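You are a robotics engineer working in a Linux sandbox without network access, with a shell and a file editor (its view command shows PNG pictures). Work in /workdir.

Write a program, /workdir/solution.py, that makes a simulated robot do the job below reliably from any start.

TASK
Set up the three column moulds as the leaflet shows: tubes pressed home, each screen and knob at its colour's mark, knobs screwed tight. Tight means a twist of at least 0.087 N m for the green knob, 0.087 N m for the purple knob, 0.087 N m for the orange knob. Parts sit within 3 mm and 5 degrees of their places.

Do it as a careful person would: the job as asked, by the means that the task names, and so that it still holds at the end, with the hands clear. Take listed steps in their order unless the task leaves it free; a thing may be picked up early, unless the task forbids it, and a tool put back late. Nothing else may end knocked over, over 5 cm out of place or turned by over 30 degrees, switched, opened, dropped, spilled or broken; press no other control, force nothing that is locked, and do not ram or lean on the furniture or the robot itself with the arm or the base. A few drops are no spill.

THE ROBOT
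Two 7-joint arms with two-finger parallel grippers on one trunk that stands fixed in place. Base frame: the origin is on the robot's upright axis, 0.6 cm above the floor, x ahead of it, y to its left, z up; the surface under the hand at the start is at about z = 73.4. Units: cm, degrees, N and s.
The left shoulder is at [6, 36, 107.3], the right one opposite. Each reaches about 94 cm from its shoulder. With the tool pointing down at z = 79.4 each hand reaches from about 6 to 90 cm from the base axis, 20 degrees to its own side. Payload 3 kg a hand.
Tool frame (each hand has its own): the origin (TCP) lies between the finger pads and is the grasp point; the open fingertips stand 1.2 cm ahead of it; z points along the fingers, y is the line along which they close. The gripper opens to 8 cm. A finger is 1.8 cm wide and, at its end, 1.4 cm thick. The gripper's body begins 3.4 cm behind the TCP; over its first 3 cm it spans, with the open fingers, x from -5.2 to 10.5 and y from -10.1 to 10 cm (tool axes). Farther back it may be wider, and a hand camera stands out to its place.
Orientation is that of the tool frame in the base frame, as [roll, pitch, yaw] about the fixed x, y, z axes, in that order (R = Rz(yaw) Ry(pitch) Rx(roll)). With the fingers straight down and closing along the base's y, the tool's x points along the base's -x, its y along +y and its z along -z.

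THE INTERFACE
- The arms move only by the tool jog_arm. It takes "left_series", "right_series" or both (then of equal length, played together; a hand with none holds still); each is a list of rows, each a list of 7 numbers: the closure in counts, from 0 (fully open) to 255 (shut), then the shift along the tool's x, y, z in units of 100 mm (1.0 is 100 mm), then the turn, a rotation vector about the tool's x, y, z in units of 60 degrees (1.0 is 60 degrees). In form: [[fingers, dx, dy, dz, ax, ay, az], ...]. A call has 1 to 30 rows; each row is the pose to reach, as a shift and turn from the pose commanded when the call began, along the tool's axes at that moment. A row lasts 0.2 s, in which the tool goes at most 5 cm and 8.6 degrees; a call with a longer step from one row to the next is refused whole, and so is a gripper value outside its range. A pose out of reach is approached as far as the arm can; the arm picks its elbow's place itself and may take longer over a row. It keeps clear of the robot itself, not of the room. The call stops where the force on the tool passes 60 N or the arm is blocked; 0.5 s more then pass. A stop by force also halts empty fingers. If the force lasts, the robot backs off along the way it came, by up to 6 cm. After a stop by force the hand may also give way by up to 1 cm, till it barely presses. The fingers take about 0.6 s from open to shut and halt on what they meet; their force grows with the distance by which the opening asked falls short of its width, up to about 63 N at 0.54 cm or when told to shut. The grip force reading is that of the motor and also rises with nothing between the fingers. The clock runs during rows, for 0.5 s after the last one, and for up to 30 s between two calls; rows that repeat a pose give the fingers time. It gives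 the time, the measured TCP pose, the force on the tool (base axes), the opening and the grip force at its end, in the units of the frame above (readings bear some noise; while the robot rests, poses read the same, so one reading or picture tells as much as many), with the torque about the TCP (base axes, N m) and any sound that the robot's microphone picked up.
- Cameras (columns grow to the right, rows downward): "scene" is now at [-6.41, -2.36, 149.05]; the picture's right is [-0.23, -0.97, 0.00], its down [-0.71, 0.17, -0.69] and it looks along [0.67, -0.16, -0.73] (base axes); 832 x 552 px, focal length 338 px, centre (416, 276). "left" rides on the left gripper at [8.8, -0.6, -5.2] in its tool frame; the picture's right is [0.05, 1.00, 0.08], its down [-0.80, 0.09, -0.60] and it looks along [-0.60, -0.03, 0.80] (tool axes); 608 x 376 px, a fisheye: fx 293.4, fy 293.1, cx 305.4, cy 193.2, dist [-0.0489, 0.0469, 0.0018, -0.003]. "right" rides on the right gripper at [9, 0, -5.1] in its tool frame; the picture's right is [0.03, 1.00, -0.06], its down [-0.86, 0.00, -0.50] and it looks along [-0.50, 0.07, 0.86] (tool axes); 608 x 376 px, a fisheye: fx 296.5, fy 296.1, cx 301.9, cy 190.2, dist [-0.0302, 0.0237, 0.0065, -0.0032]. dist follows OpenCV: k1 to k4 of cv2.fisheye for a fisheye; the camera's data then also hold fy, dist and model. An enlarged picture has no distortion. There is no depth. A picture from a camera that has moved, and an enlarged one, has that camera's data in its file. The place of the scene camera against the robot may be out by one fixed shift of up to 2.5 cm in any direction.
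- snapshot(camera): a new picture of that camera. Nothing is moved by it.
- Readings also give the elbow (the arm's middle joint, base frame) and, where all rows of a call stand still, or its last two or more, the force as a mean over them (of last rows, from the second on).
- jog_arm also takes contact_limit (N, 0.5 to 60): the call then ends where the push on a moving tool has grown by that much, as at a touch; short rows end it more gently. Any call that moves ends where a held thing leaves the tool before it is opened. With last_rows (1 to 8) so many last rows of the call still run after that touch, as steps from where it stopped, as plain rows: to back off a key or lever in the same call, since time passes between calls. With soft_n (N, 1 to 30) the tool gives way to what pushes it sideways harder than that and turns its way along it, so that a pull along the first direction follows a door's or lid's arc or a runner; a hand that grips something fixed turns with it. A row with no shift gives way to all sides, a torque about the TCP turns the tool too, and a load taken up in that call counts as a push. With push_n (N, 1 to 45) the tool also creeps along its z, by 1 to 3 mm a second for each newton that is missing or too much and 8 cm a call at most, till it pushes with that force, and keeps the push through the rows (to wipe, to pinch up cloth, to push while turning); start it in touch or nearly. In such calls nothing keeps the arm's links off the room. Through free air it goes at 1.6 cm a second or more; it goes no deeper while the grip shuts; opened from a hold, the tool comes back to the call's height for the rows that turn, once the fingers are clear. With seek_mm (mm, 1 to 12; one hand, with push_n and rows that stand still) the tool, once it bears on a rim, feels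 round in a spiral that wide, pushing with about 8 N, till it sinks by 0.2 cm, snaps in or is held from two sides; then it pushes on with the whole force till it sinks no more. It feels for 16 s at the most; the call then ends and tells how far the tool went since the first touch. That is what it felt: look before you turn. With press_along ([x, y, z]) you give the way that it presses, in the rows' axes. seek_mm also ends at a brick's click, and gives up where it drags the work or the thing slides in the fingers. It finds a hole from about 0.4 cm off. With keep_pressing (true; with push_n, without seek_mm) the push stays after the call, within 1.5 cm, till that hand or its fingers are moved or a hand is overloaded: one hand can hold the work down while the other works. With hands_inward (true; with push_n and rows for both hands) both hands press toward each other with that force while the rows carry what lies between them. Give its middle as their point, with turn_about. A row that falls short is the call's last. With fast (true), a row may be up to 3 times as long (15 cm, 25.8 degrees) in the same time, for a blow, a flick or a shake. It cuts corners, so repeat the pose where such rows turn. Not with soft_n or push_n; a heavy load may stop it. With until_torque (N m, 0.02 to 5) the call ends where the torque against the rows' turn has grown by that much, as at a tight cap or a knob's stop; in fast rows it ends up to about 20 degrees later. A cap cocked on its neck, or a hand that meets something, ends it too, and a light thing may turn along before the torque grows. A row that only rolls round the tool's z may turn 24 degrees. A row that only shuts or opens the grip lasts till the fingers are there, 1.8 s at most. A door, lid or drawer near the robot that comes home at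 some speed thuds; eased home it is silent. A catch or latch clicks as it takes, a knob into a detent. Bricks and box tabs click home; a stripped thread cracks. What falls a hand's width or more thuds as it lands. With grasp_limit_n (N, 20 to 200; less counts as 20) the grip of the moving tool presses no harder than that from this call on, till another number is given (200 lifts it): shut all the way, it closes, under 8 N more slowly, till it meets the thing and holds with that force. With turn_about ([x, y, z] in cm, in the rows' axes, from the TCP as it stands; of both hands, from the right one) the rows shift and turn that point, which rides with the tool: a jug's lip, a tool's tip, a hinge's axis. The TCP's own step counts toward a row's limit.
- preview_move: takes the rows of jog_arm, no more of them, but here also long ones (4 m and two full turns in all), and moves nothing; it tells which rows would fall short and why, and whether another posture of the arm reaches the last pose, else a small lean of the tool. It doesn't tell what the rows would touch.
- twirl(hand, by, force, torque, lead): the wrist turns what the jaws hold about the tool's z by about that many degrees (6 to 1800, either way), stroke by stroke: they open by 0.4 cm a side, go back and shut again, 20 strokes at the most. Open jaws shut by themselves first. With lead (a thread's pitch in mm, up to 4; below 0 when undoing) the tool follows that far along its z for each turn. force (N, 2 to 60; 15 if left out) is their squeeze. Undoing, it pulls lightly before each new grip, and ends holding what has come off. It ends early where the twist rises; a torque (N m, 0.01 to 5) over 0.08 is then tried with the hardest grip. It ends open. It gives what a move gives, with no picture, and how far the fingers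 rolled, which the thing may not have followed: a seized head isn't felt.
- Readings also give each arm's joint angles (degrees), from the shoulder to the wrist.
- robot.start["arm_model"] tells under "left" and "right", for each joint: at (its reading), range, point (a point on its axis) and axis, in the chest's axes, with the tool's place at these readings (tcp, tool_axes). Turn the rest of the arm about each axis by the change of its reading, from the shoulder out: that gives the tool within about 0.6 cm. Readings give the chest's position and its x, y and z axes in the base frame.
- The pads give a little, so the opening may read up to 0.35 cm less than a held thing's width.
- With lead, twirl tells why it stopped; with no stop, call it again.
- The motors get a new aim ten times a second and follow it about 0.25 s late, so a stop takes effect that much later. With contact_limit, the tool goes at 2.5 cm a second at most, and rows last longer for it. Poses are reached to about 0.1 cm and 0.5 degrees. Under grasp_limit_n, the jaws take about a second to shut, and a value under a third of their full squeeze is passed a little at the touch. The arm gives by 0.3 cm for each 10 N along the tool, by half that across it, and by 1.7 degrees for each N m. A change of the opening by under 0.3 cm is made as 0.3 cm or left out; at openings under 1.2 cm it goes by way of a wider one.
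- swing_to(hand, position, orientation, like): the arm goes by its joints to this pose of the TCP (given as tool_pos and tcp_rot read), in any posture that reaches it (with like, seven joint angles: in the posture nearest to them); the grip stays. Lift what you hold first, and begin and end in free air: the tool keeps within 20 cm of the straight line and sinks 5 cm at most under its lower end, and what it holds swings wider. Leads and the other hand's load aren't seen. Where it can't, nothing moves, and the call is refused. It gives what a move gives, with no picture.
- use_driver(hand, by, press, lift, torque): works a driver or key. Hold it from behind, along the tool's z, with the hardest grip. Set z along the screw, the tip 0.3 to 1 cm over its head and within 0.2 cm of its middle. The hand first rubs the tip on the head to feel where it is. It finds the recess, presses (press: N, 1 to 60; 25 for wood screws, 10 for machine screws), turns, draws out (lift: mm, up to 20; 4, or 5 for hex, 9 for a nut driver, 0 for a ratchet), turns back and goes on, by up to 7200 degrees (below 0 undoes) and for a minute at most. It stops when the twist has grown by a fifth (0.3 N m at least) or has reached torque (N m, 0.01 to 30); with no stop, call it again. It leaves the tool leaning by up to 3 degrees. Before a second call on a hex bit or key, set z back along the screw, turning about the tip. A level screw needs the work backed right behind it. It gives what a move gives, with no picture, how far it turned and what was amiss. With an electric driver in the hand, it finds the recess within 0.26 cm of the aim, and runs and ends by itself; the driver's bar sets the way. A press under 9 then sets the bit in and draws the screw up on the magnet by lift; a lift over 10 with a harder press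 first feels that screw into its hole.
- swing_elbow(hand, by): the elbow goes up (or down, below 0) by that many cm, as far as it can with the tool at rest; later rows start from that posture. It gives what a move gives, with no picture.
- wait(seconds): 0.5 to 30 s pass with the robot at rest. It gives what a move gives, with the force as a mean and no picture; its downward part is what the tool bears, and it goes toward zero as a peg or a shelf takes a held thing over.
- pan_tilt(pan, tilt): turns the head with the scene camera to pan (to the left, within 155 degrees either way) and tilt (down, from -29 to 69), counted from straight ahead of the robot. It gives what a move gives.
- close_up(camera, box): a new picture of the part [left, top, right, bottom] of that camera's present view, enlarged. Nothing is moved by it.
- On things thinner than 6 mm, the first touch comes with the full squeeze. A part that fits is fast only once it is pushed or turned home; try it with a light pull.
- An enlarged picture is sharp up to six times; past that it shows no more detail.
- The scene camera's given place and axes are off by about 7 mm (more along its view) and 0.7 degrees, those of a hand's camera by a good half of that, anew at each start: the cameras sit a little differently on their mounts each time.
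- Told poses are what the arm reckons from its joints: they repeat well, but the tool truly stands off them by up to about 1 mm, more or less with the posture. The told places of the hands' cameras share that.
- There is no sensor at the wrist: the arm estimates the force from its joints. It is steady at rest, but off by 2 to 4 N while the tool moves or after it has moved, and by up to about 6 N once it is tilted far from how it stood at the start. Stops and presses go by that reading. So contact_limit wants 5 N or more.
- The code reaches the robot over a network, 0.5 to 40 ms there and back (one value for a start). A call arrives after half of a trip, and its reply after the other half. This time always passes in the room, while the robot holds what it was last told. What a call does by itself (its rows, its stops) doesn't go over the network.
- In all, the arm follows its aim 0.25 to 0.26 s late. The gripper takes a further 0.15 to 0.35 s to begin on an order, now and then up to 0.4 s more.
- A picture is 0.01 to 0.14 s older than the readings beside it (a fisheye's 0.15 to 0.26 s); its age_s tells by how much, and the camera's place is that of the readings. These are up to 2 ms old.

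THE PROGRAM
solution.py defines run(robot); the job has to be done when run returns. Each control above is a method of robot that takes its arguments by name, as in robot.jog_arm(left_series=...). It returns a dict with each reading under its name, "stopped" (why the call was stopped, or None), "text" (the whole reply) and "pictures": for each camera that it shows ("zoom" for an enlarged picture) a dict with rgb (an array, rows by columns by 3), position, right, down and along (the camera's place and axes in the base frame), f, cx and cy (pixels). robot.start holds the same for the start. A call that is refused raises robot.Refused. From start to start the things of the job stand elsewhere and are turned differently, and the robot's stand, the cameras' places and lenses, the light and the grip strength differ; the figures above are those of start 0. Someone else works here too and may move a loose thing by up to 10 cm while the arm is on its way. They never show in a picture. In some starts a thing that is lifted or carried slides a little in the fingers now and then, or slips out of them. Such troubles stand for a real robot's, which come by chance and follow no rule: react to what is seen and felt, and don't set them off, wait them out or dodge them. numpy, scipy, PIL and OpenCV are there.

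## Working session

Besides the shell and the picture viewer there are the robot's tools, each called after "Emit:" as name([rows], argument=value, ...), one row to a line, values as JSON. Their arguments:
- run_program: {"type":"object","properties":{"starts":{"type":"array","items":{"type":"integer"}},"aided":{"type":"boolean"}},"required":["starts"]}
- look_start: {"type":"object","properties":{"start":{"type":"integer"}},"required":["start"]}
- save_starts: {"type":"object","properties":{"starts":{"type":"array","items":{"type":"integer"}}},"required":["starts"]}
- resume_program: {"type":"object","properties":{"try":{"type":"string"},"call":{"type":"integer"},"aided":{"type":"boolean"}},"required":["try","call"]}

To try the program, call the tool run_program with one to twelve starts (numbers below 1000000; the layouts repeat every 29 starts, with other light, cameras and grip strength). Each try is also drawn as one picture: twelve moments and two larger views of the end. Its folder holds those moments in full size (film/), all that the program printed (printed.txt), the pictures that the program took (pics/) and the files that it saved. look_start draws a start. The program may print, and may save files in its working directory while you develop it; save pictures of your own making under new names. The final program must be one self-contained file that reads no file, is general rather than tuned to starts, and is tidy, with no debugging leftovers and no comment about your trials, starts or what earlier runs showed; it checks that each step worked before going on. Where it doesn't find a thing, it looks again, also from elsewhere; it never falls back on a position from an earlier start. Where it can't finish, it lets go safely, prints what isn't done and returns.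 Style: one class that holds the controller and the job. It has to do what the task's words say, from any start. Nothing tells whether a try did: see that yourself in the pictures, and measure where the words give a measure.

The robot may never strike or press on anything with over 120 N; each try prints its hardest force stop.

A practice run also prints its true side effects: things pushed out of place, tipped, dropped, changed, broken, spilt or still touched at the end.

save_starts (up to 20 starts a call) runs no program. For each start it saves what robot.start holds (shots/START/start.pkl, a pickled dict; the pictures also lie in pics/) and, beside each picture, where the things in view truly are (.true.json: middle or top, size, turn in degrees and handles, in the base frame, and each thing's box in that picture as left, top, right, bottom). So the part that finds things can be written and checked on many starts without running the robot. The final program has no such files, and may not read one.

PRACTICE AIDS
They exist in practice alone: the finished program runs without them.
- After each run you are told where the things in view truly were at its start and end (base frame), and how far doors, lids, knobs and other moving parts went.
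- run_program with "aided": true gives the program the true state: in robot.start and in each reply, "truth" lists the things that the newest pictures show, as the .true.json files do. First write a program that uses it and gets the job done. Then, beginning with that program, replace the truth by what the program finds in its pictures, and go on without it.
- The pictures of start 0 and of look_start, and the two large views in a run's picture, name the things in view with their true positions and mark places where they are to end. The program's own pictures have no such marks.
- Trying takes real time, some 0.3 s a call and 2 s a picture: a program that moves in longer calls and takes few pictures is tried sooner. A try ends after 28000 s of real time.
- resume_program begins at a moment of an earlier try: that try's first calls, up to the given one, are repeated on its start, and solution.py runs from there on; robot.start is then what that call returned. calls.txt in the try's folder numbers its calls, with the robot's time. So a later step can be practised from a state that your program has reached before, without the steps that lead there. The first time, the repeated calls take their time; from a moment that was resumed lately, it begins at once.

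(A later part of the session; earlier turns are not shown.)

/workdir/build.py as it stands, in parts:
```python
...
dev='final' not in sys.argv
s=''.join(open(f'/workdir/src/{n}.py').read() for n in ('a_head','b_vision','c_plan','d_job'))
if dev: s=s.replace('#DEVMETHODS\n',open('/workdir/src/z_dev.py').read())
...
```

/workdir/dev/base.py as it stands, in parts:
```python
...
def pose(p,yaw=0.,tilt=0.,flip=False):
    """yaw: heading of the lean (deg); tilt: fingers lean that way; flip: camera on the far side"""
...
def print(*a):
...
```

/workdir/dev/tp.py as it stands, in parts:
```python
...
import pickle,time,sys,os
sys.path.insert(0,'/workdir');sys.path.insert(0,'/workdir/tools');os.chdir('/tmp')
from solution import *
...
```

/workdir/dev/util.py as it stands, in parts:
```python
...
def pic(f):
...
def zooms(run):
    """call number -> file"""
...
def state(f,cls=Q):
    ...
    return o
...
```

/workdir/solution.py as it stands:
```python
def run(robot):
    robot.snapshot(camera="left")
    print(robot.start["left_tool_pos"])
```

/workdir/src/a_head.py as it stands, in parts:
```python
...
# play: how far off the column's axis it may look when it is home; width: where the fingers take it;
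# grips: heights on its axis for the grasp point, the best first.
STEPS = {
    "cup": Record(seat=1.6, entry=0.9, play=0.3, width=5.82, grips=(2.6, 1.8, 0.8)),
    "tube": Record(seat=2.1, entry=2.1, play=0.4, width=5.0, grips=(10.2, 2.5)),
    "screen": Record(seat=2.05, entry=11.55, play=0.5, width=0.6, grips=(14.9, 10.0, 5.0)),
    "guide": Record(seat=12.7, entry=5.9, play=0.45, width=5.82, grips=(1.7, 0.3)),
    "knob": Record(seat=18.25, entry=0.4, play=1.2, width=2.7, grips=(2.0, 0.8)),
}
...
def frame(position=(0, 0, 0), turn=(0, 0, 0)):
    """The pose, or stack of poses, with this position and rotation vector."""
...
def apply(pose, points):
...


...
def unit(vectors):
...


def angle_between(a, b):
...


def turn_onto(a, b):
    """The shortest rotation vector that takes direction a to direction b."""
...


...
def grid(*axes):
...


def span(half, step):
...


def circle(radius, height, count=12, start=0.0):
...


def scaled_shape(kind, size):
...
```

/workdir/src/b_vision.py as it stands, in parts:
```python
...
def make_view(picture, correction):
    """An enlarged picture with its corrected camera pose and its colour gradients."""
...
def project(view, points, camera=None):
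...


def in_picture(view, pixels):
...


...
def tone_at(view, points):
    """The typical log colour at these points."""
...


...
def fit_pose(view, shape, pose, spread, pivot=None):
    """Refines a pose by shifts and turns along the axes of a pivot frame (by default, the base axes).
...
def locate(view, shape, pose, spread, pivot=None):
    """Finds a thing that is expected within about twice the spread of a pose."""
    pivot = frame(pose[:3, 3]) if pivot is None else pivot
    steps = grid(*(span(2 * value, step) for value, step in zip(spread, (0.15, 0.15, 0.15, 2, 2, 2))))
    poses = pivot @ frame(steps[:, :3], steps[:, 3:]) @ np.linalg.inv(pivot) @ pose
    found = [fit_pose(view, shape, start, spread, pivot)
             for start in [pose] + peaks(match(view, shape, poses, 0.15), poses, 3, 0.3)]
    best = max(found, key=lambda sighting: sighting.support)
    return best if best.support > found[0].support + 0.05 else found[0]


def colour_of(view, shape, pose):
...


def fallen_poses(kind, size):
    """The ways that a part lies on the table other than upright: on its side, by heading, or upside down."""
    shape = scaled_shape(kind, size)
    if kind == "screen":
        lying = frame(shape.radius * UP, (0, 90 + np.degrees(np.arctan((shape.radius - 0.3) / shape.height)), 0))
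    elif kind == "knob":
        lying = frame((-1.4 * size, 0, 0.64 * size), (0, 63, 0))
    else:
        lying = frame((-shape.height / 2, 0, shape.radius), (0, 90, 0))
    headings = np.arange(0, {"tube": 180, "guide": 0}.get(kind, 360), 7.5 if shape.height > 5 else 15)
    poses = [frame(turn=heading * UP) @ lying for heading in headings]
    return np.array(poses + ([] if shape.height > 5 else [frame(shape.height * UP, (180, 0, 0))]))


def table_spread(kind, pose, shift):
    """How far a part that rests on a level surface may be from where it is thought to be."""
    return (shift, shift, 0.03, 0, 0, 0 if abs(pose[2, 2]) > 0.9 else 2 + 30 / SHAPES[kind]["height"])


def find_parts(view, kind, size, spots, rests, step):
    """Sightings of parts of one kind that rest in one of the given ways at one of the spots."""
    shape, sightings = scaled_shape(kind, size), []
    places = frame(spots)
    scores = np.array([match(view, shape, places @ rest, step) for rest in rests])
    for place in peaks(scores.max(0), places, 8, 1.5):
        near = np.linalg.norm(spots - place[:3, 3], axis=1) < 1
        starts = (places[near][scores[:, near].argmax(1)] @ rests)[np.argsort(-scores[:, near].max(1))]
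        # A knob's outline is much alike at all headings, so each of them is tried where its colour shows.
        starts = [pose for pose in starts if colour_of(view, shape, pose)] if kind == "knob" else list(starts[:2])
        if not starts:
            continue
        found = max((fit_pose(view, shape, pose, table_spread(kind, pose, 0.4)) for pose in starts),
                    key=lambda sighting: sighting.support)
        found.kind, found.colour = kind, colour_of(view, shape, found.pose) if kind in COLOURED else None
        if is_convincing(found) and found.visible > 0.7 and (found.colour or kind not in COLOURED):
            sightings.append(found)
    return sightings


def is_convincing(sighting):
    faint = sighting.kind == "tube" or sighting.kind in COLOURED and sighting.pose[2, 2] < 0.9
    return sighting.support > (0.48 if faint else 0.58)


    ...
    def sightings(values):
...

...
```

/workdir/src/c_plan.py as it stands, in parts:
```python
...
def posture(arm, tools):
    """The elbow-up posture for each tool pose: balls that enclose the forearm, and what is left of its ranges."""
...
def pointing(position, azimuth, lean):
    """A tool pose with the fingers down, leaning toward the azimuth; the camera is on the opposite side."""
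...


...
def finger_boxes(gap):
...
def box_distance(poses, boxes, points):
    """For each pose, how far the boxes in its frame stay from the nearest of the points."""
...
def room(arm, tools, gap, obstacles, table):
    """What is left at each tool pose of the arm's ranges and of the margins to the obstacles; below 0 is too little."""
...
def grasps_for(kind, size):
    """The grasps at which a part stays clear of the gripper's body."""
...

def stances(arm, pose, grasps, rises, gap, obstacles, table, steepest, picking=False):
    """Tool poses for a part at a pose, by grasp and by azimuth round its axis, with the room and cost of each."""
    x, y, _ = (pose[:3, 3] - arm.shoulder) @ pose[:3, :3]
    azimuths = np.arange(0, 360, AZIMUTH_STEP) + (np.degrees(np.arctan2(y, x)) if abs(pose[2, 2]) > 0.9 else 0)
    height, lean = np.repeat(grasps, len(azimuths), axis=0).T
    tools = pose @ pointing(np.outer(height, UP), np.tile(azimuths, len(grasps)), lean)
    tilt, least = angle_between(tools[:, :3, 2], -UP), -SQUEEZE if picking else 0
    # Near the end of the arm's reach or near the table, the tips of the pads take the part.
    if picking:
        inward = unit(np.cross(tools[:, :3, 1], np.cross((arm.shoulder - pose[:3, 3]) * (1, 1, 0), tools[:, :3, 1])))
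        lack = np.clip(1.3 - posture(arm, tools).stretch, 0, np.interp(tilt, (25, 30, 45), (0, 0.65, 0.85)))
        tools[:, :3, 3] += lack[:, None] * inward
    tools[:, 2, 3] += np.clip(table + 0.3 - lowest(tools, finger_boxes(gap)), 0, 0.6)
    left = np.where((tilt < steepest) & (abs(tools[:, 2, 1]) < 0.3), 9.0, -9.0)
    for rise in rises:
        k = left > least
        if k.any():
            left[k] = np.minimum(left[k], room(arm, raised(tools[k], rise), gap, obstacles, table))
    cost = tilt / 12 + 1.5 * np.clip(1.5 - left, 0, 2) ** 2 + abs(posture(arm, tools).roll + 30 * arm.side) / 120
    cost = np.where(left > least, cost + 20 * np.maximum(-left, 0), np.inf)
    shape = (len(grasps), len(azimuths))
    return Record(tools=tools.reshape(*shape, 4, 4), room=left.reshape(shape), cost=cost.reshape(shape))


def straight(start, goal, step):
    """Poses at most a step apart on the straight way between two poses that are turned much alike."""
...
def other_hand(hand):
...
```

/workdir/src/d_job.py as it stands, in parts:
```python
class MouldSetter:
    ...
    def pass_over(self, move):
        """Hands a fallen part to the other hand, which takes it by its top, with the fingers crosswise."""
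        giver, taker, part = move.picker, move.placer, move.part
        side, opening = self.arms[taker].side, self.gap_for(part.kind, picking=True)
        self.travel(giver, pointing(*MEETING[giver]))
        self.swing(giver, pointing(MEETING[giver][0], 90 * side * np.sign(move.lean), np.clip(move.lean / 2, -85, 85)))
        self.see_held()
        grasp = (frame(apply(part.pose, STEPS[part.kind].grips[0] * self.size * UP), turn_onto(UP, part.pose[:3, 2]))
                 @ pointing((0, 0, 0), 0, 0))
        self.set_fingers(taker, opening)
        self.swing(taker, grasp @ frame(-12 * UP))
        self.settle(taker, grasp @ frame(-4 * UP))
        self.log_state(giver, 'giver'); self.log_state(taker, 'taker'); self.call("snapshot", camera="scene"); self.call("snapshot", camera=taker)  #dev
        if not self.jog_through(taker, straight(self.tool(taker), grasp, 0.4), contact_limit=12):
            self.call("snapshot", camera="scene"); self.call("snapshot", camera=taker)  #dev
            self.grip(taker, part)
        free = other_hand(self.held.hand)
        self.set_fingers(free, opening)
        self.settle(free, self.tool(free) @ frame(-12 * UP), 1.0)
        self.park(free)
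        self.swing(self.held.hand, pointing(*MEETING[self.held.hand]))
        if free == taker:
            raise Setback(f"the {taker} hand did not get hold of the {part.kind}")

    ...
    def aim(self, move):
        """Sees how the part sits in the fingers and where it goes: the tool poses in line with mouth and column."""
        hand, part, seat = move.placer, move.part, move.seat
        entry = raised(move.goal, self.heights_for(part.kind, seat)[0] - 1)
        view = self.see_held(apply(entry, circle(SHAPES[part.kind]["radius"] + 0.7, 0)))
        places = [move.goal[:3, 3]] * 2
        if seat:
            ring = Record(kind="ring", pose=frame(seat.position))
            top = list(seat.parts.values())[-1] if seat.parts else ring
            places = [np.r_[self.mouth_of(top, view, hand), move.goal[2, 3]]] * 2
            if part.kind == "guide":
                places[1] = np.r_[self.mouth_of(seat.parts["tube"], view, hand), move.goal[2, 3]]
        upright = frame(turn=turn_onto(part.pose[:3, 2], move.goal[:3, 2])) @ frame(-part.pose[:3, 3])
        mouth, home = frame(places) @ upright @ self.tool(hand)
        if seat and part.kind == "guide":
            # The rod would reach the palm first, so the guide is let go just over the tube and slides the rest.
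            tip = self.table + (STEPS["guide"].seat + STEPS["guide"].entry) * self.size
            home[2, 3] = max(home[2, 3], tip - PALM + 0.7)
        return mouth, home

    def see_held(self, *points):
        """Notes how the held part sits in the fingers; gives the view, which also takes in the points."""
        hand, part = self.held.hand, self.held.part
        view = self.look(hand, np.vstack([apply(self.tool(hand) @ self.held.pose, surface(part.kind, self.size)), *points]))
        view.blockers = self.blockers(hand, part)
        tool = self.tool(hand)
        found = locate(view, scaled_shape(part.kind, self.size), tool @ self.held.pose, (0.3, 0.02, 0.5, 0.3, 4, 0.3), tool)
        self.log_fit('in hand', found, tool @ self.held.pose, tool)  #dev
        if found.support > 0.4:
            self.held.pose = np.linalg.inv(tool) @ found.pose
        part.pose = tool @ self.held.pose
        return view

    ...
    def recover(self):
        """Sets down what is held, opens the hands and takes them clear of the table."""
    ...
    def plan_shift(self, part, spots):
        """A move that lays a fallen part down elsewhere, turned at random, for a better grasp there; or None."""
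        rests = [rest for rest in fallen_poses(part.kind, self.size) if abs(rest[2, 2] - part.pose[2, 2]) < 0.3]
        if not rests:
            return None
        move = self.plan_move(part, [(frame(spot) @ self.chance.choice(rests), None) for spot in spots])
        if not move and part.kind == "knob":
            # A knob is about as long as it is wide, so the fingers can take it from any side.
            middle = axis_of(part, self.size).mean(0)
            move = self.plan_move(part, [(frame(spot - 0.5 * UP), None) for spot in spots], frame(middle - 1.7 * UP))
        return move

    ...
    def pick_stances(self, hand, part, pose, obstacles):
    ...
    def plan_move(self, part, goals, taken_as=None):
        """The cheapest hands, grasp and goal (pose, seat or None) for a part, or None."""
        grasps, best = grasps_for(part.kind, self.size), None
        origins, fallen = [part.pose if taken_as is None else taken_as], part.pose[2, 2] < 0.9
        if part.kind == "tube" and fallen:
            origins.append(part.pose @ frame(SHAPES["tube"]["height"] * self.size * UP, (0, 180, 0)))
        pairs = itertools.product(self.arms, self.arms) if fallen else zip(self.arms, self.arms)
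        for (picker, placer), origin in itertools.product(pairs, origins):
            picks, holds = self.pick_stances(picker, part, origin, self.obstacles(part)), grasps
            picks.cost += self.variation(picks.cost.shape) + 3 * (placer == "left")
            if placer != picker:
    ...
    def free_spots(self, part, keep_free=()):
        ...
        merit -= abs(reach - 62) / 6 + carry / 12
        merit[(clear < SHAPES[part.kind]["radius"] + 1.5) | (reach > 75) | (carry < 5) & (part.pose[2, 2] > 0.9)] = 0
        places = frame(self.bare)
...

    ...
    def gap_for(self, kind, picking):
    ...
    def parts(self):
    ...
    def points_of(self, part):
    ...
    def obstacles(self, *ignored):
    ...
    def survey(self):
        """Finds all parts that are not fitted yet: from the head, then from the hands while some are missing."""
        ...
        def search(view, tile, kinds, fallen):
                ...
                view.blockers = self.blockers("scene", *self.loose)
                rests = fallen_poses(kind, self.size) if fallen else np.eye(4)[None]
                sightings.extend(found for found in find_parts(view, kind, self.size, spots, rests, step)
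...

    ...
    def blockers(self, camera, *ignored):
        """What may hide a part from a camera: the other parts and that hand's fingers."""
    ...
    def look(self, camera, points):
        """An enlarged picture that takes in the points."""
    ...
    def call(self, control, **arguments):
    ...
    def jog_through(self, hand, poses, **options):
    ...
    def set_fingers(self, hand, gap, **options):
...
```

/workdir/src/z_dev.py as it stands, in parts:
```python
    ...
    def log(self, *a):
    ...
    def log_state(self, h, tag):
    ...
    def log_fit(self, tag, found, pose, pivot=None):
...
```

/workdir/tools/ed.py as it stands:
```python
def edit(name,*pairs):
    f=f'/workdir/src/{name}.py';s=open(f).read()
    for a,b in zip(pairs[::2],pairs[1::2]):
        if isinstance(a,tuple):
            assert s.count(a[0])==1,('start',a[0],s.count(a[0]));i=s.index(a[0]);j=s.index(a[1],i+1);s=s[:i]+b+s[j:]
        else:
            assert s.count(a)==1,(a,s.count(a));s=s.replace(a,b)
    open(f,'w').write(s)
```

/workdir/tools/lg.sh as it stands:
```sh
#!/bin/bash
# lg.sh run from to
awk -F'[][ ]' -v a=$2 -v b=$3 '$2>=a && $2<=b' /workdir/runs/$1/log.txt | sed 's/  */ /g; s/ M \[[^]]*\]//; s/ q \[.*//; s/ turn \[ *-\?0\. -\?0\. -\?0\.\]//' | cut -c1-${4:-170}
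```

```bash
cd /workdir && python3 build.py; cat > tools/moved.py <<'E'
import glob,re,numpy as np
seen=set()
for f in sorted(glob.glob('/workdir/runs/*/log.txt')):
    L=open(f).read().split('\n');known=[];last=None;pend=None;drop=False
    for l in L:
        if 'LET GO' in l or 'slipped' in l: drop=True
        if ' MOVE ' in l:
            k=l.split()[3];ps=re.findall(r'\[ *([-\d.]+) +([-\d.]+) +[-\d.]+ *\]',l);last=(k,np.array(ps[0],float));known.append((k,np.array(ps[1],float)))
        if 'SETBACK' in l and re.search('where it was seen|met something|did not close',l): pend=l
        if 'SURVEY' in l:
            now=[(m[0],np.array(m[1:],float)) for m in re.findall(r'(cup|tube|screen|guide|knob) \[ *([-\d.]+) +([-\d.]+) *\]',l)]
            if pend and last:
                for k,p in now:
                    if k==last[0] and 2<np.linalg.norm(p-last[1])<10.5 and not any(kk==k and np.linalg.norm(p-q)<1 for kk,q in known):
                        key=(f.split('start')[1],tuple(p.round()))
                        r=lambda a,s:np.hypot(a[0]-6,a[1]-s)
                        if key not in seen: print(f.split('/')[3],k,last[1].round(1),p,'d %.1f'%np.linalg.norm(p-last[1]),'R %.1f>%.1f L %.1f>%.1f'%(r(last[1],-36),r(p,-36),r(last[1],36),r(p,36)),pend.split('SETBACK')[1][:30])
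                        seen.add(key)
            pend=None;known=now
E
python3 tools/moved.py
```

```text
1600 lines
015_start1 guide [ 50.1 -57.4] [ 51.3 -55. ] d 2.7 R 49.0>49.1 L 103.3>101.7  the guide is not where it was
015_start1 guide [ 51.4 -57.8] [ 48.3 -56.8] d 3.3 R 50.4>47.1 L 104.3>102.0  the guide is not where it was
015_start1 guide [ 50.4 -56.4] [ 51.7 -58.3] d 2.3 R 48.9>50.9 L 102.5>104.8  the guide is not where it was
015_start1 guide [ 49.5 -55.9] [ 51.7 -56.8] d 2.4 R 47.8>50.2 L 101.6>103.4  the guide is not where it was
015_start1 guide [ 50.7 -58. ] [ 52.9 -57.6] d 2.2 R 49.9>51.6 L 104.1>104.7  the guide is not where it was
015_start13 knob [70.6 -5.4] [62.7 -6.2] d 7.9 R 71.5>64.1 L 76.7>70.7  the knob is not where it was 
015_start14 cup [61.7  1.4] [60.8 10.8] d 9.4 R 67.1>72.1 L 65.6>60.3  the cup is not where it was s
015_start19 guide [ 81.6 -39. ] [ 87.  -40.6] d 5.6 R 75.7>81.1 L 106.5>111.5  the guide is not where it was
015_start7 cup [59.2 -6.7] [63.6 -2. ] d 6.4 R 60.7>66.9 L 68.2>69.0  the cup is not where it was s
015_start7 tube [ 52.1 -67.7] [ 51.7 -70.4] d 2.7 R 56.0>57.2 L 113.5>115.8  the tube is not where it was 
017_start15 guide [ 57.4 -30. ] [ 61.1 -35. ] d 6.2 R 51.8>55.1 L 83.7>89.9  the guide is not where it was
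017_start16 knob [ 66.9 -18.4] [ 57.6 -21.5] d 9.8 R 63.4>53.6 L 81.6>77.3  the knob is not where it was 
017_start3 cup [59.4  8. ] [67.3 13.6] d 9.7 R 69.2>78.9 L 60.3>65.3  the cup is not where it was s
022_start0 cup [67.2  0. ] [67.6 -6.9] d 7.0 R 71.0>68.1 L 70.9>75.1  the fingers met something on 
022_start10 cup [73.   4.5] [66.7  6.4] d 6.6 R 78.2>74.0 L 74.0>67.5  the cup is not where it was s
022_start13 cup [ 63.1 -22.3] [ 64.  -27.8] d 5.6 R 58.8>58.6 L 81.6>86.2  the fingers met something on 
022_start3 cup [76.5  6.8] [68.7  2.8] d 8.7 R 82.5>73.7 L 76.3>70.9  the cup is not where it was s
022_start5 cup [ 76.1 -33. ] [ 70.9 -30.7] d 5.7 R 70.2>65.1 L 98.4>93.1  the cup is not where it was s
022_start8 knob [ 67.8 -16.4] [ 70.5 -10.9] d 6.1 R 64.9>69.2 L 81.0>79.7  the knob is not where it was 
028_start33 knob [ 61.8 -20.6] [ 57.7 -23.8] d 5.2 R 57.8>53.1 L 79.4>79.1  the knob is not where it was 
028_start48 cup [84.4  7.4] [89.2 -1.1] d 9.8 R 89.6>90.2 L 83.4>91.1  the fingers did not close on 
```

```bash
cd /workdir; cd dev && cat > t6.py <<'E'
from util import *
R={k:[] for k in STEPS}
for run in sorted(glob.glob('../runs/0[12][578]_start*')):
    fs=sorted(glob.glob(run+'/state_*'))
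    if not fs or int(fs[0][-8:-4])>70: continue
    o=state(fs[0]);n=int(fs[0][-8:-4]);Z=zooms(run)
    for c in range(n-8,n):
        if c not in Z: continue
        v=make_view(pic(Z[c]),o.corrections['scene']);base=np.log(np.median(v.rgb)+8)
        for p in o.loose:
            pts=apply(p.pose,circle(*scaled_shape(p.kind,o.size).paint))
            if in_picture(v,project(v,pts)).all():
                t=tone_at(v,pts);R[p.kind].append((t.mean()-base,np.linalg.norm(t-t.mean())))
for k,v in R.items(): print(k,len(v),np.percentile(v,(0,2,50,98,100),axis=0).T)
E
python3 t6.py
```

```text
cup 268 [[-1.59 -1.46 -0.94 -0.45 -0.39]
 [ 0.01  0.01  0.06  0.25  0.29]]
tube 260 [[-0.37 -0.26 -0.08  0.14  0.16]
 [ 0.06  0.08  0.19  0.34  0.36]]
screen 284 [[-1.21 -1.05 -0.66 -0.27 -0.01]
 [ 0.32  0.44  0.68  1.43  1.48]]
guide 266 [[0.23 0.34 0.6  0.87 0.94]
 [0.   0.   0.05 0.15 0.15]]
knob 240 [[-0.3  -0.25  0.08  0.37  0.43]
 [ 0.27  0.3   0.56  1.17  1.24]]
```

```bash
cd /workdir && python3 - <<'E'
import sys;sys.path.insert(0,'/workdir/tools')
from ed import edit
edit('b_vision',('def fallen_poses','def find_parts'),'''def lying_poses(kind, size, tilts):
    """Poses of a part whose lowest point touches the level z = 0, with its axis so tilted, at all headings."""
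    shape, poses = scaled_shape(kind, size), []
    radii, heights = shape.rims.T
    for tilt in tilts:
        sine, cosine = np.sin(np.radians(tilt)), np.cos(np.radians(tilt))
        tilted = frame((-shape.paint[1] * sine, 0, (radii * sine - heights * cosine).max()), (0, tilt, 0))
        step = 360 if tilt % 180 == 0 else 7.5 if shape.height > 5 else 15 if sine > 0.5 else 45
        poses += [frame(turn=heading * UP) @ tilted for heading in np.arange(0, 180 if kind == "tube" else 360, step)]
    return np.array(poses)


def table_spread(kind, pose, shift):
    """How far a loose part may be from where it is thought to be, in shifts and turns."""
    level = abs(pose[2, 2])
    if level > 0.999:
        return (shift, shift, 0.03, 0, 0, 0)
    if level > 0.8:
        return (shift, shift, 0.03, 3, 3, 0)
    return (shift, shift, 0.03, 0, 0, 2 + 30 / SHAPES[kind]["height"])


''',
'''    steps = grid(*(span(2 * value, step) for value, step in zip(spread, (0.15, 0.15, 0.15, 2, 2, 2))))
''','''    fine = np.repeat((0.15, 2 if shape.height > 5 else 4), 3)
    steps = grid(*(span(2 * value, step) for value, step in zip(spread, fine)))
''',
'''        if is_convincing(found) and found.visible > 0.7 and (found.colour or kind not in COLOURED):
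            sightings.append(found)
''','''        shade = tone_at(view, apply(found.pose, circle(*shape.paint))).max() - np.log(np.median(view.rgb) + 8)
        too_light = kind == "cup" and len(rests) > 1 and shade > -0.15
        if is_convincing(found) and found.visible > 0.7 and (found.colour or kind not in COLOURED) and not too_light:
            sightings.append(found)
''')
edit('a_head',
'''# grips: heights on its axis for the grasp point, the best first.
''','''# grips: heights on its axis for the grasp point, the best first; falls: the tilts at which it rests after a fall.
''',
'grips=(2.6, 1.8, 0.8))','grips=(2.6, 1.8, 0.8), falls=(90, 180, 12, 24))',
'grips=(10.2, 2.5))','grips=(10.2, 2.5), falls=(90,))',
'grips=(14.9, 10.0, 5.0))','grips=(14.9, 10.0, 5.0), falls=(96.5,))',
'grips=(1.7, 0.3))','grips=(1.7, 0.3), falls=(180, 12, 24))',
'grips=(2.0, 0.8))','grips=(2.0, 0.8), falls=(64, 180, 90))')
edit('c_plan',
'''def stances(arm, pose, grasps, rises, gap, obstacles, table, steepest, picking=False):''','''def stances(arm, pose, grasps, rises, gap, obstacles, table, steepest, picking=False):''',
('''    if picking:
        inward''','''    tools[:, 2, 3] += np.clip'''),'''    shift = np.zeros(len(tools))
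    if picking:
        inward = unit(np.cross(tools[:, :3, 1], np.cross((arm.shoulder - pose[:3, 3]) * (1, 1, 0), tools[:, :3, 1])))
        stretch, most = posture(arm, tools).stretch, np.interp(tilt, (25, 30, 45), (0, 0.65, 0.6 + gap / 5.5))
        shift = np.clip(np.maximum(np.minimum(1.3 - stretch, 0.65), 0.2 - 1.1 * stretch), 0, most)
        tools[:, :3, 3] += shift[:, None] * inward
''',
'''cost + 20 * np.maximum(-left, 0), np.inf)''','''cost + 20 * np.maximum(-left, 0) + 10 * np.maximum(shift - 0.65, 0), np.inf)''')
edit('d_job',
('''        rests = [rest for rest in fallen_poses''','''        move = self.plan_move(part, [(frame(spot) @ self.chance'''),
'''        if part.pose[2, 2] > 0.8:
            return None
        rests = lying_poses(part.kind, self.size, [180 if part.pose[2, 2] < -0.8 else STEPS[part.kind].falls[0]])
''',
'fallen_poses(kind, self.size) if fallen else np.eye(4)[None]','lying_poses(kind, self.size, STEPS[kind].falls if fallen else [0])',
('''        self.see_held()
''','''        self.log_state(giver'''),'''        self.set_fingers(taker, opening)
        for camera, go, distance in ((giver, self.swing, 12), (taker, self.settle, 4)):
            self.see_held(camera)
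            top = apply(part.pose, STEPS[part.kind].grips[0] * self.size * UP)
            grasp = frame(top, turn_onto(UP, part.pose[:3, 2])) @ pointing((0, 0, 0), 0, 0)
            go(taker, grasp @ frame(-distance * UP))
''',
'''; self.call("snapshot", camera="scene"); self.call("snapshot", camera=taker)  #dev
        if not self.jog_through(taker, straight(self.tool(taker), grasp, 0.4), contact_limit=12):
            self.call("snapshot", camera="scene"); self.call("snapshot", camera=taker)  #dev
''','''  #dev
        if not self.jog_through(taker, straight(self.tool(taker), grasp, 0.4), contact_limit=12):
''',
'''        free = other_hand(self.held.hand)
''','''        self.log_state(giver, 'giver'); self.log_state(taker, 'taker'); self.call("snapshot", camera=taker)  #dev
        free = other_hand(self.held.hand)
''',
'view = self.see_held(apply(entry','view = self.see_held(hand, apply(entry',
('''    def see_held(self''','''        self.log_fit('in hand'''),'''    def see_held(self, camera, *points):
        """Notes how the held part sits in the fingers; gives the view, which also takes in the points."""
        hand, part = self.held.hand, self.held.part
        part.pose = self.tool(hand) @ self.held.pose
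        view = self.look(camera, np.vstack([self.points_of(part), *points]))
        view.blockers = self.blockers(camera, part)
        tool, shape = self.tool(hand), scaled_shape(part.kind, self.size)
        found = locate(view, shape, tool @ self.held.pose, (0.3, 0.02, 0.5, 0.3, 4, 0.3), tool)
''',
"origins, fallen = [part.pose if taken_as is None else taken_as], part.pose[2, 2] < 0.9","origins, fallen = [part.pose if taken_as is None else taken_as], part.pose[2, 2] < 0.8",
"(carry < 5) & (part.pose[2, 2] > 0.9)","(carry < 5) & (part.pose[2, 2] > 0.8)")
edit('b_vision','sighting.pose[2, 2] < 0.9','sighting.pose[2, 2] < 0.8')
edit('c_plan','if abs(pose[2, 2]) > 0.9','if abs(pose[2, 2]) > 0.8')
E
python3 build.py; cd dev; cat > t7.py <<'E'
from util import *
for f,kind in (('028_start48',"cup"),('028_start30','cup'),('022_start2','cup')):
    for g in sorted(glob.glob('../runs/'+f+'/state_*')):
        if int(g[-8:-4])>130: break
    o=state(g);p=[p for p in o.loose if p.kind==kind][0];print(f,p.pose[:3,3],o.table,o.size)
    for h in o.arms:
        for name,obs in (('all',o.obstacles(p)),('none',np.zeros((1,3)))):
            s=o.pick_stances(h,p,p.pose,obs);k=np.unravel_index(s.room.argmax(),s.room.shape);print('  ',h,name,s.room[k].round(2),s.cost.min(),grasps_for(kind,o.size)[k[0]],k[1]*7.5,s.tools[k][:3,3])
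E
python3 t7.py
```

```text
1609 lines
028_start48 [89.23 -1.12 73.94] 73.94918502898832 0.9396437467871321
   right all -0.73 inf [  2.44 -40.  ] 165.0 [87.7  -1.33 76.38]
   right none -0.22 21.456906053731224 [  1.69 -45.  ] 180.0 [87.81 -1.72 75.73]
   left all -1.2 inf [  2.44 -45.  ] 187.5 [87.32 -0.55 76.38]
   left none -0.45 inf [  2.44 -45.  ] 180.0 [87.41 -0.31 76.38]
028_start30 [ 91.15 -28.66  73.77] 73.77431278306757 0.9362462641514834
   right all -0.59 inf [ 2.43 25.  ] 15.0 [ 91.15 -28.66  76.2 ]
   right none 2.3 3.680542646576539 [  2.43 -35.  ] 172.5 [ 91.15 -28.66  76.2 ]
   left all -9.0 inf [   2.43 -180.  ] 0.0 [ 89.56 -27.46  76.8 ]
   left none -9.0 inf [   2.43 -180.  ] 0.0 [ 89.56 -27.46  76.8 ]
022_start2 [88.07 -0.29 73.14] 73.14508747224481 1.0085896847068887
   right all -0.26 16.80759684920187 [  1.82 -40.  ] 180.0 [86.9  -0.8  74.95]
   right none -0.26 16.80759684920187 [  1.82 -40.  ] 180.0 [86.9  -0.8  74.95]
   left all -1.34 inf [  2.62 -45.  ] 210.0 [86.36 -0.47 75.76]
   left none -0.25 18.59841193113418 [  1.82 -40.  ] 180.0 [86.72  0.31 74.95]
```

```bash
cd /workdir && python3 - <<'E'
import sys;sys.path.insert(0,'/workdir/tools')
from ed import edit
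edit('a_head','''# How much of its margins the hand may give up to get at an awkward part.
SQUEEZE = 0.35
''','''# How much of its margins the hand may give up to get at an awkward part: at first, and as a last resort.
SQUEEZE, LAST_SQUEEZE = 0.35, 0.78
''')
edit('c_plan','table, steepest, picking=False):','table, steepest, squeeze=0.0):',
'''    tilt, least = angle_between(tools[:, :3, 2], -UP), -SQUEEZE if picking else 0
''','''    tilt, shift = angle_between(tools[:, :3, 2], -UP), np.zeros(len(tools))
''','''    shift = np.zeros(len(tools))
    if picking:''','''    if squeeze:''','k = left > least','k = left > -squeeze','np.where(left > least,','np.where(left > -squeeze,',
'''    slack = np.min([stretch - 0.5, reach - 30, (flex + 12 - twist / 2) / 8, (150 - flex) / 8,
''','''    slack = np.min([stretch - 0.5, 10 * (stretch - 0.18), reach - 30, (flex + 12 - twist / 2) / 8, (150 - flex) / 8,
''','k = left > -0.5','k = left > -LAST_SQUEEZE')
edit('d_job','''        return stances(self.arms[hand], pose, grasps_for(part.kind, self.size), (0, HOVER),
                       self.gap_for(part.kind, picking=True), obstacles, self.table, 60, picking=True)
''','''        squeeze = LAST_SQUEEZE if self.setbacks > 1 else SQUEEZE
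        return stances(self.arms[hand], pose, grasps_for(part.kind, self.size), (0, HOVER),
                       self.gap_for(part.kind, picking=True), obstacles, self.table, 60, squeeze)
''')
E
python3 build.py; cd dev; python3 t7.py | grep all; cd ..; ls runs/028_start48/state_* runs/028_start43/state_* runs/028_start33/state_* runs/028_start30/state_* | sed 's/.*start//;s/state_//;s/.pkl//' | tr '\n' ' '; cat > /tmp/x_cup.py <<'E'
class Job(MouldSetter):
    def do_step(self, kind):
        if kind == 'cup':
            if self.dropped: self.recover(); self.survey()
            super().do_step(kind)
E
python3 tools/resume.py runs/028_start48/state_0104.pkl /tmp/x_cup.py
```

```text
1609 lines
   right all -0.98 inf [  2.44 -40.  ] 172.5 [87.74 -1.53 76.38]
   left all -6.32 inf [  2.44 -45.  ] 180.0 [87.41 -0.31 76.38]
   right all -0.59 19.98599754950417 [ 2.43 25.  ] 15.0 [ 91.15 -28.66  76.2 ]
   left all -9.0 inf [   2.43 -180.  ] 0.0 [ 89.56 -27.46  76.8 ]
   right all -0.26 16.80759684920187 [  1.82 -40.  ] 180.0 [86.9  -0.8  74.95]
   left all -3.06 inf [  2.62 -45.  ] 202.5 [86.76 -0.26 75.76]
30/0053 30/0074 30/0094 30/0105 30/0150 30/0182 30/0209 30/0229 30/0250 30/0272 30/0284 30/0322 30/0364 30/0384 30/0404 30/0423 33/0053 33/0065 33/0084 33/0104 33/0121 33/0144 33/0173 33/0200 33/0223 33/0250 33/0270 33/0289 33/0312 33/0333 33/0344 33/0360 33/0380 33/0421 33/0440 33/0453 33/0498 33/0558 33/0577 33/0624 43/0053 43/0073 43/0093 43/0104 43/0119 43/0138 43/0161 43/0182 43/0201 43/0221 43/0238 43/0285 43/0315 43/0346 43/0368 43/0388 43/0408 43/0420 43/0465 43/0488 43/0509 43/0533 43/0545 43/0590 43/0629 43/0648 48/0053 48/0066 48/0084 48/0104 48/0161 48/0175 48/0194 48/0226 48/0278 48/0300 48/0319 48/0339 48/0360 48/0377 1609 lines
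```

Emit:
resume_program(try="028_start48", call=104)

```text
start 48: the program ran to its end; ended at 248 s after 71 calls; force stops 0; side effects: none; picture: runs/030_start48/film.png
truly, at the start (base frame, cm): end cup middle [75.8, 7.5, 75.2], turned -85.0 degrees; green screen middle [71.7, -52.8, 81.7], turned -79.0 degrees; centring guide middle [64.8, 2.9, 74.9], turned -113.0 degrees; end cup middle [67.9, -30.8, 75.2], turned -106.0 degrees; purple screen middle [56.9, -50.3, 81.7], turned -125.0 degrees; centring guide middle [67.8, -42.4, 74.9], turned -105.0 degrees; end cup middle [84.3, 7.3, 75.2], turned -84.0 degrees; orange screen middle [90.5, -42.5, 81.7], turned -105.0 degrees; centring guide middle [81.7, -39.0, 74.9], turned -114.0 degrees; clear tube middle [60.3, 16.2, 79.4], turned -75.0 degrees; green knob middle [61.3, -27.3, 75.1], turned -104.0 degrees; clear tube middle [72.8, 16.2, 79.4], turned -108.0 degrees; purple knob middle [56.0, -20.9, 75.1], turned -78.0 degrees; clear tube middle [79.0, 22.2, 79.4], turned -122.0 degrees; orange knob middle [64.1, -21.1, 75.1], turned -60.0 degrees
truly, at the end (base frame, cm): end cup middle [80.9, -8.6, 76.7], turned -119.0 degrees; green screen middle [71.7, -52.8, 81.7], turned -79.0 degrees; centring guide middle [64.8, 2.9, 74.9], turned -113.0 degrees; end cup middle [80.8, -18.0, 76.7], turned -109.0 degrees; purple screen middle [56.9, -50.3, 81.7], turned -125.0 degrees; centring guide middle [67.8, -42.4, 74.9], turned -105.0 degrees; end cup middle [89.2, -1.1, 75.2], turned -87.0 degrees; orange screen middle [90.5, -42.5, 81.7], turned -105.0 degrees; centring guide middle [81.7, -39.0, 74.9], turned -114.0 degrees; clear tube middle [60.3, 16.2, 79.4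], turned -75.0 degrees; green knob middle [61.3, -27.3, 75.1], turned -104.0 degrees; clear tube middle [72.8, 16.2, 79.4], turned -108.0 degrees; purple knob middle [56.0, -20.9, 75.1], turned -78.0 degrees; clear tube middle [79.0, 22.2, 79.4], turned -122.0 degrees; orange knob middle [64.1, -21.1, 75.1], turned -60.0 degrees
Looking again: the fingers did not close on the cup.
Looking again: there is no clear way to take a cup.
Looking again: there is no clear way to take a cup.
Looking again: there is no clear way to take a cup.
Not done: the green mould lacks its tube, screen, guide, knob.
Not done: the purple mould lacks its tube, screen, guide, knob.
Not done: the orange mould lacks its cup, tube, screen, guide, knob.
```

```bash
cd /workdir && bash tools/lg.sh 030_start48 104 300 170 | head -30; python3 tools/resume.py runs/028_start43/state_0104.pkl /tmp/x_cup.py
```

```text
[111 164] examine cup sup 0.15 vis 1.00 d [ 0.09 -0.06 0. ] seat [ 0.09 -0.06 1.6 ]
[112 164] examine cup sup 0.25 vis 1.00 d [-0.04 -0.03 -0.4 ] turn [0.35 3.13 0. ] seat [-0.04 -0.03 2.03]
[120 164] SURVEY missing set() tube [60.4 16.2] 0.79; tube [72.8 16.2] 0.65; tube [79.1 22.3] 0.58; green screen [ 71.8 -53. ] 0.77; guide [64.8 2.9] 0.85; guide [ 81.6 -
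[120 164] MOVE cup None left -> table cost 8.0 room 0.83 [84.51 7.38 76.26] tilt 18 roll -27 => [65.65 -7.72 76.39] tilt 18 roll 0
[124 188] examine cup sup 0.94 vis 1.00 d [ 0.01 -0.03 0.02]
[130 197] gripped 5.47 [84.49, 7.35, 76.22] F [-0.9, -2.0, -1.2] gap 0.0
[130 197] SETBACK the fingers did not close on the cup
[136 208] examine cup sup 0.14 vis 1.00 d [ 0.14 -0.08 0. ] seat [ 0.14 -0.08 1.6 ]
[137 208] examine cup sup 0.25 vis 1.00 d [-0.03 -0.02 -0.38] turn [0.58 2.85 0. ] seat [-0.03 -0.02 2.05]
[145 208] SURVEY missing set() tube [60.4 16.2] 0.80; tube [72.8 16.3] 0.65; tube [79. 22.3] 0.61; green screen [ 71.8 -53. ] 0.77; guide [64.9 2.9] 0.87; guide [ 81.6 -3
[145 208] SETBACK there is no clear way to take a cup
[146 208] examine cup sup 0.17 vis 1.00 d [ 0.18 -0.06 0. ] seat [ 0.18 -0.06 1.6 ]
[147 208] examine cup sup 0.24 vis 1.00 d [-0.03 -0.02 -0.39] turn [0.52 2.87 0. ] seat [-0.03 -0.02 2.03]
[155 208] SURVEY missing set() tube [60.4 16.2] 0.79; tube [72.8 16.2] 0.62; tube [79.1 22.3] 0.57; green screen [ 71.8 -52.9] 0.76; guide [64.8 2.9] 0.86; guide [ 81.6 -
[155 208] SETBACK there is no clear way to take a cup
[156 208] examine cup sup 0.18 vis 1.00 d [ 0.17 -0.07 0. ] seat [ 0.17 -0.07 1.6 ]
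[157 208] examine cup sup 0.25 vis 1.00 d [-0.03 -0.01 -0.39] turn [0.89 2.73 0. ] seat [-0.03 -0.01 2.03]
[165 208] SURVEY missing set() tube [60.4 16.2] 0.78; tube [72.8 16.2] 0.68; tube [79.1 22.3] 0.61; green screen [ 71.8 -52.9] 0.77; guide [64.8 2.9] 0.88; guide [ 81.6 -
[165 208] SETBACK there is no clear way to take a cup
[166 208] examine cup sup 0.17 vis 1.00 d [ 0.16 -0.08 0. ] seat [ 0.16 -0.08 1.6 ]
[167 208] examine cup sup 0.24 vis 1.00 d [-0.03 -0.02 -0.39] turn [0.43 2.77 0. ] seat [-0.03 -0.02 2.04]
[175 208] SURVEY missing set() tube [60.4 16.2] 0.75; tube [72.8 16.2] 0.63; tube [79.1 22.3] 0.58; green screen [ 71.8 -52.9] 0.76; guide [64.8 2.9] 0.87; guide [ 81.6 -
1609 lines
```

Emit:
resume_program(try="028_start43", call=104)

```text
start 43: the program ran to its end; ended at 232 s after 40 calls; force stops 0; side effects: none; picture: runs/031_start43/film.png
truly, at the start (base frame, cm): end cup middle [61.8, 1.6, 75.2], turned -64.0 degrees; green screen middle [76.7, -50.1, 81.8], turned -92.0 degrees; centring guide middle [87.2, -31.6, 74.9], turned -106.0 degrees; end cup middle [78.0, -36.6, 75.2], turned -75.0 degrees; purple screen middle [96.2, -34.5, 81.8], turned -89.0 degrees; centring guide middle [68.7, 5.3, 74.9], turned -66.0 degrees; end cup middle [67.0, -37.7, 75.2], turned -87.0 degrees; orange screen middle [64.9, -49.8, 81.8], turned -120.0 degrees; centring guide middle [80.4, 7.9, 74.9], turned -84.0 degrees; clear tube middle [56.0, 18.8, 79.4], turned -76.0 degrees; green knob middle [64.4, -4.5, 75.2], turned -93.0 degrees; clear tube middle [72.4, 19.5, 79.4], turned -116.0 degrees; purple knob middle [69.9, -28.0, 75.2], turned -55.0 degrees; clear tube middle [94.0, 19.6, 79.4], turned -71.0 degrees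; orange knob middle [68.4, -10.5, 75.2], turned -55.0 degrees
truly, at the end (base frame, cm): end cup middle [81.1, -12.6, 76.7], turned -88.0 degrees; green screen middle [76.7, -50.1, 81.8], turned -92.0 degrees; centring guide middle [87.2, -31.6, 74.9], turned -106.0 degrees; end cup middle [81.7, -22.0, 76.7], turned -64.0 degrees; purple screen middle [96.2, -34.5, 81.8], turned -89.0 degrees; centring guide middle [68.7, 5.3, 74.9], turned -66.0 degrees; end cup middle [80.6, -3.2, 76.7], turned 16.0 degrees; orange screen middle [64.9, -49.8, 81.8], turned -120.0 degrees; centring guide middle [80.4, 7.9, 74.9], turned -84.0 degrees; clear tube middle [56.0, 18.8, 79.4], turned -76.0 degrees; green knob middle [64.4, -4.5, 75.2], turned -93.0 degrees; clear tube middle [72.4, 19.5, 79.4], turned -116.0 degrees; purple knob middle [69.9, -28.0, 75.2], turned -55.0 degrees; clear tube middle [94.0, 19.6, 79.4], turned -71.0 degrees; orange knob middle [68.4, -10.5, 75.2], turned -55.0 degrees; cross divider middle [64.4, 62.6, 76.4], turned -87.0 degrees
Not done: the green mould lacks its tube, screen, guide, knob.
Not done: the purple mould lacks its tube, screen, guide, knob.
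Not done: the orange mould lacks its tube, screen, guide, knob.
```

```bash
cd /workdir && bash tools/lg.sh 031_start43 104 300 170 | head -30
```

```text
[111 176] examine cup sup 0.18 vis 1.00 d [ 0.14 -0.02 0. ] seat [ 0.14 -0.02 1.6 ]
[112 176] examine cup sup 0.33 vis 1.00 d [-0.16 0. -0.31] turn [0.98 3.99 0. ] seat [-0.16 0. 2.12]
[120 176] SURVEY missing set() cup [80.5 -1.6] 0.89; tube [72.4 19.6] 0.82; tube [56. 18.9] 0.80; tube [94.2 19.8] 0.73; green screen [ 76.8 -50.3] 0.79; guide [80.4 8. ]
[120 176] MOVE cup None right -> green cost 3.7 room 1.26 [80.45 -2.44 78.8 ] tilt 11 roll 81 => [80.59 -3.19 77.95] tilt 12 roll -9
[124 199] examine cup sup 0.95 vis 1.00 d [ 0.15 -0.01 -0.02] turn [-0.41 -0.56 -0.2 ] seat [0.03 1.57 2.63]
[128 207] gripped 5.48 [80.56, -2.44, 78.76] F [2.7, -0.2, 0.2] gap 5.29
[132 213] in hand sup 0.98 vis 0.83 d [-0.12 -0.01 0.09] turn [ 0.22 -0.05 -0.05]
[132 213] mouth ring sup 0.91 vis 0.76 d [-0.02 -0.02 0. ] seat [-0.02 -0.02 0. ]
[135 217] lowered 0.04 [80.5, -3.26, 78.03] F [1.2, 0.5, 0.1] gap 5.29
[139 221] examine cup sup 0.87 vis 1.00 d [-0.02 0.03 -0. ] seat [-0.02 0.03 1.6 ]
```

```bash
cd /workdir && python3 - <<'E'
import sys;sys.path.insert(0,'/workdir/tools')
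from ed import edit
edit('b_vision',('''        starts = [pose for pose in starts if colour_of''','''        found.kind, found.colour = kind, colour_of'''),
'''        starts = [pose for pose in starts if colour_of(view, shape, pose)] if kind == "knob" else starts[:3]
        tried = [(fit_pose(view, shape, pose, table_spread(kind, pose, 0.4)), pose) for pose in starts]
        resting = [found for found, pose in tried if abs(tilt_of(found.pose) - tilt_of(pose)) < 7]
        if not resting:
            continue
        found = max(resting, key=lambda sighting: sighting.support)
''')
edit('a_head','def turn_onto','''def tilt_of(pose):
    return angle_between(pose[..., :3, 2], UP)


def turn_onto''')
edit('d_job','angle_between(part.pose[:3, 2], UP) < 3','tilt_of(part.pose) < 3')
E
python3 build.py; cd dev; cat > t8.py <<'E'
from util import *
o=state('../runs/028_start48/state_0161.pkl');p=[p for p in o.loose if p.kind=='cup'][0]
print([(q.kind,q.pose[:2,3]) for q in o.parts() if np.linalg.norm(q.pose[:2,3]-p.pose[:2,3])<25])
obs=o.obstacles(p)
for h in o.arms:
    o.setbacks=3;s=o.pick_stances(h,p,p.pose,np.zeros((1,3)));G=grasps_for('cup',o.size)
    for i,j in zip(*np.where(s.room>-.78)):
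        T=s.tools[i,j][None]
        if G[i,0]>2: print(h,G[i],j*7.5,s.room[i,j].round(2),T[0,:3,3],[box_distance(T,[b],obs)[0].round(2).item() for b in HAND_BOXES],box_distance(T,finger_boxes(7.6),obs),cKDTree(obs).query(posture(o.arms[h],T).balls[0])[0].min().round(1))
E
python3 t8.py
```

```text
1614 lines
[('tube', array([72.7 , 16.24])), ('guide', array([64.83,  2.86])), ('cup', array([89.23, -1.12])), ('cup', array([80.91, -8.63])), ('cup', array([ 80.78, -18.  ]))]
right [  2.44 -56.  ] 157.5 -0.54 [87.94 -1.13 76.38] [-1.09, -0.63, 0.14, 4.9, 2.41] [0.99] 7.3
right [  2.44 -56.  ] 180.0 -0.29 [87.81 -1.72 76.38] [0.09, -0.92, -1.22, 3.99, 2.28] [1.77] 5.8
right [  2.44 -45.  ] 157.5 -0.48 [87.58 -1.13 76.38] [-0.53, 0.14, 1.2, 3.38, 2.69] [0.99] 9.1
right [  2.44 -45.  ] 165.0 -0.3 [87.83 -1.31 76.38] [0.16, -0.09, 0.89, 3.24, 2.69] [1.66] 8.4
right [  2.44 -45.  ] 172.5 -0.27 [87.97 -1.47 76.38] [0.81, 0.01, 0.02, 2.75, 3.21] [2.09] 7.9
right [  2.44 -45.  ] 180.0 -0.27 [88.05 -1.62 76.38] [1.18, 0.38, -0.45, 2.64, 3.58] [1.93] 7.6
right [  2.44 -45.  ] 187.5 -0.27 [88.1  -1.78 76.38] [1.27, 0.63, -0.83, 2.86, 3.83] [1.35] 7.5
right [  2.44 -40.  ] 172.5 -0.31 [87.74 -1.53 76.38] [1.08, 0.28, 0.02, 2.06, 3.48] [2.05] 8.6
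right [  2.44 -40.  ] 180.0 -0.25 [87.81 -1.72 76.38] [1.42, 0.67, -0.17, 1.97, 3.5] [2.08] 8.3
right [  2.44 -40.  ] 187.5 -0.31 [87.9  -1.9  76.38] [1.4, 0.95, -0.36, 2.14, 3.13] [1.4] 8.2
```

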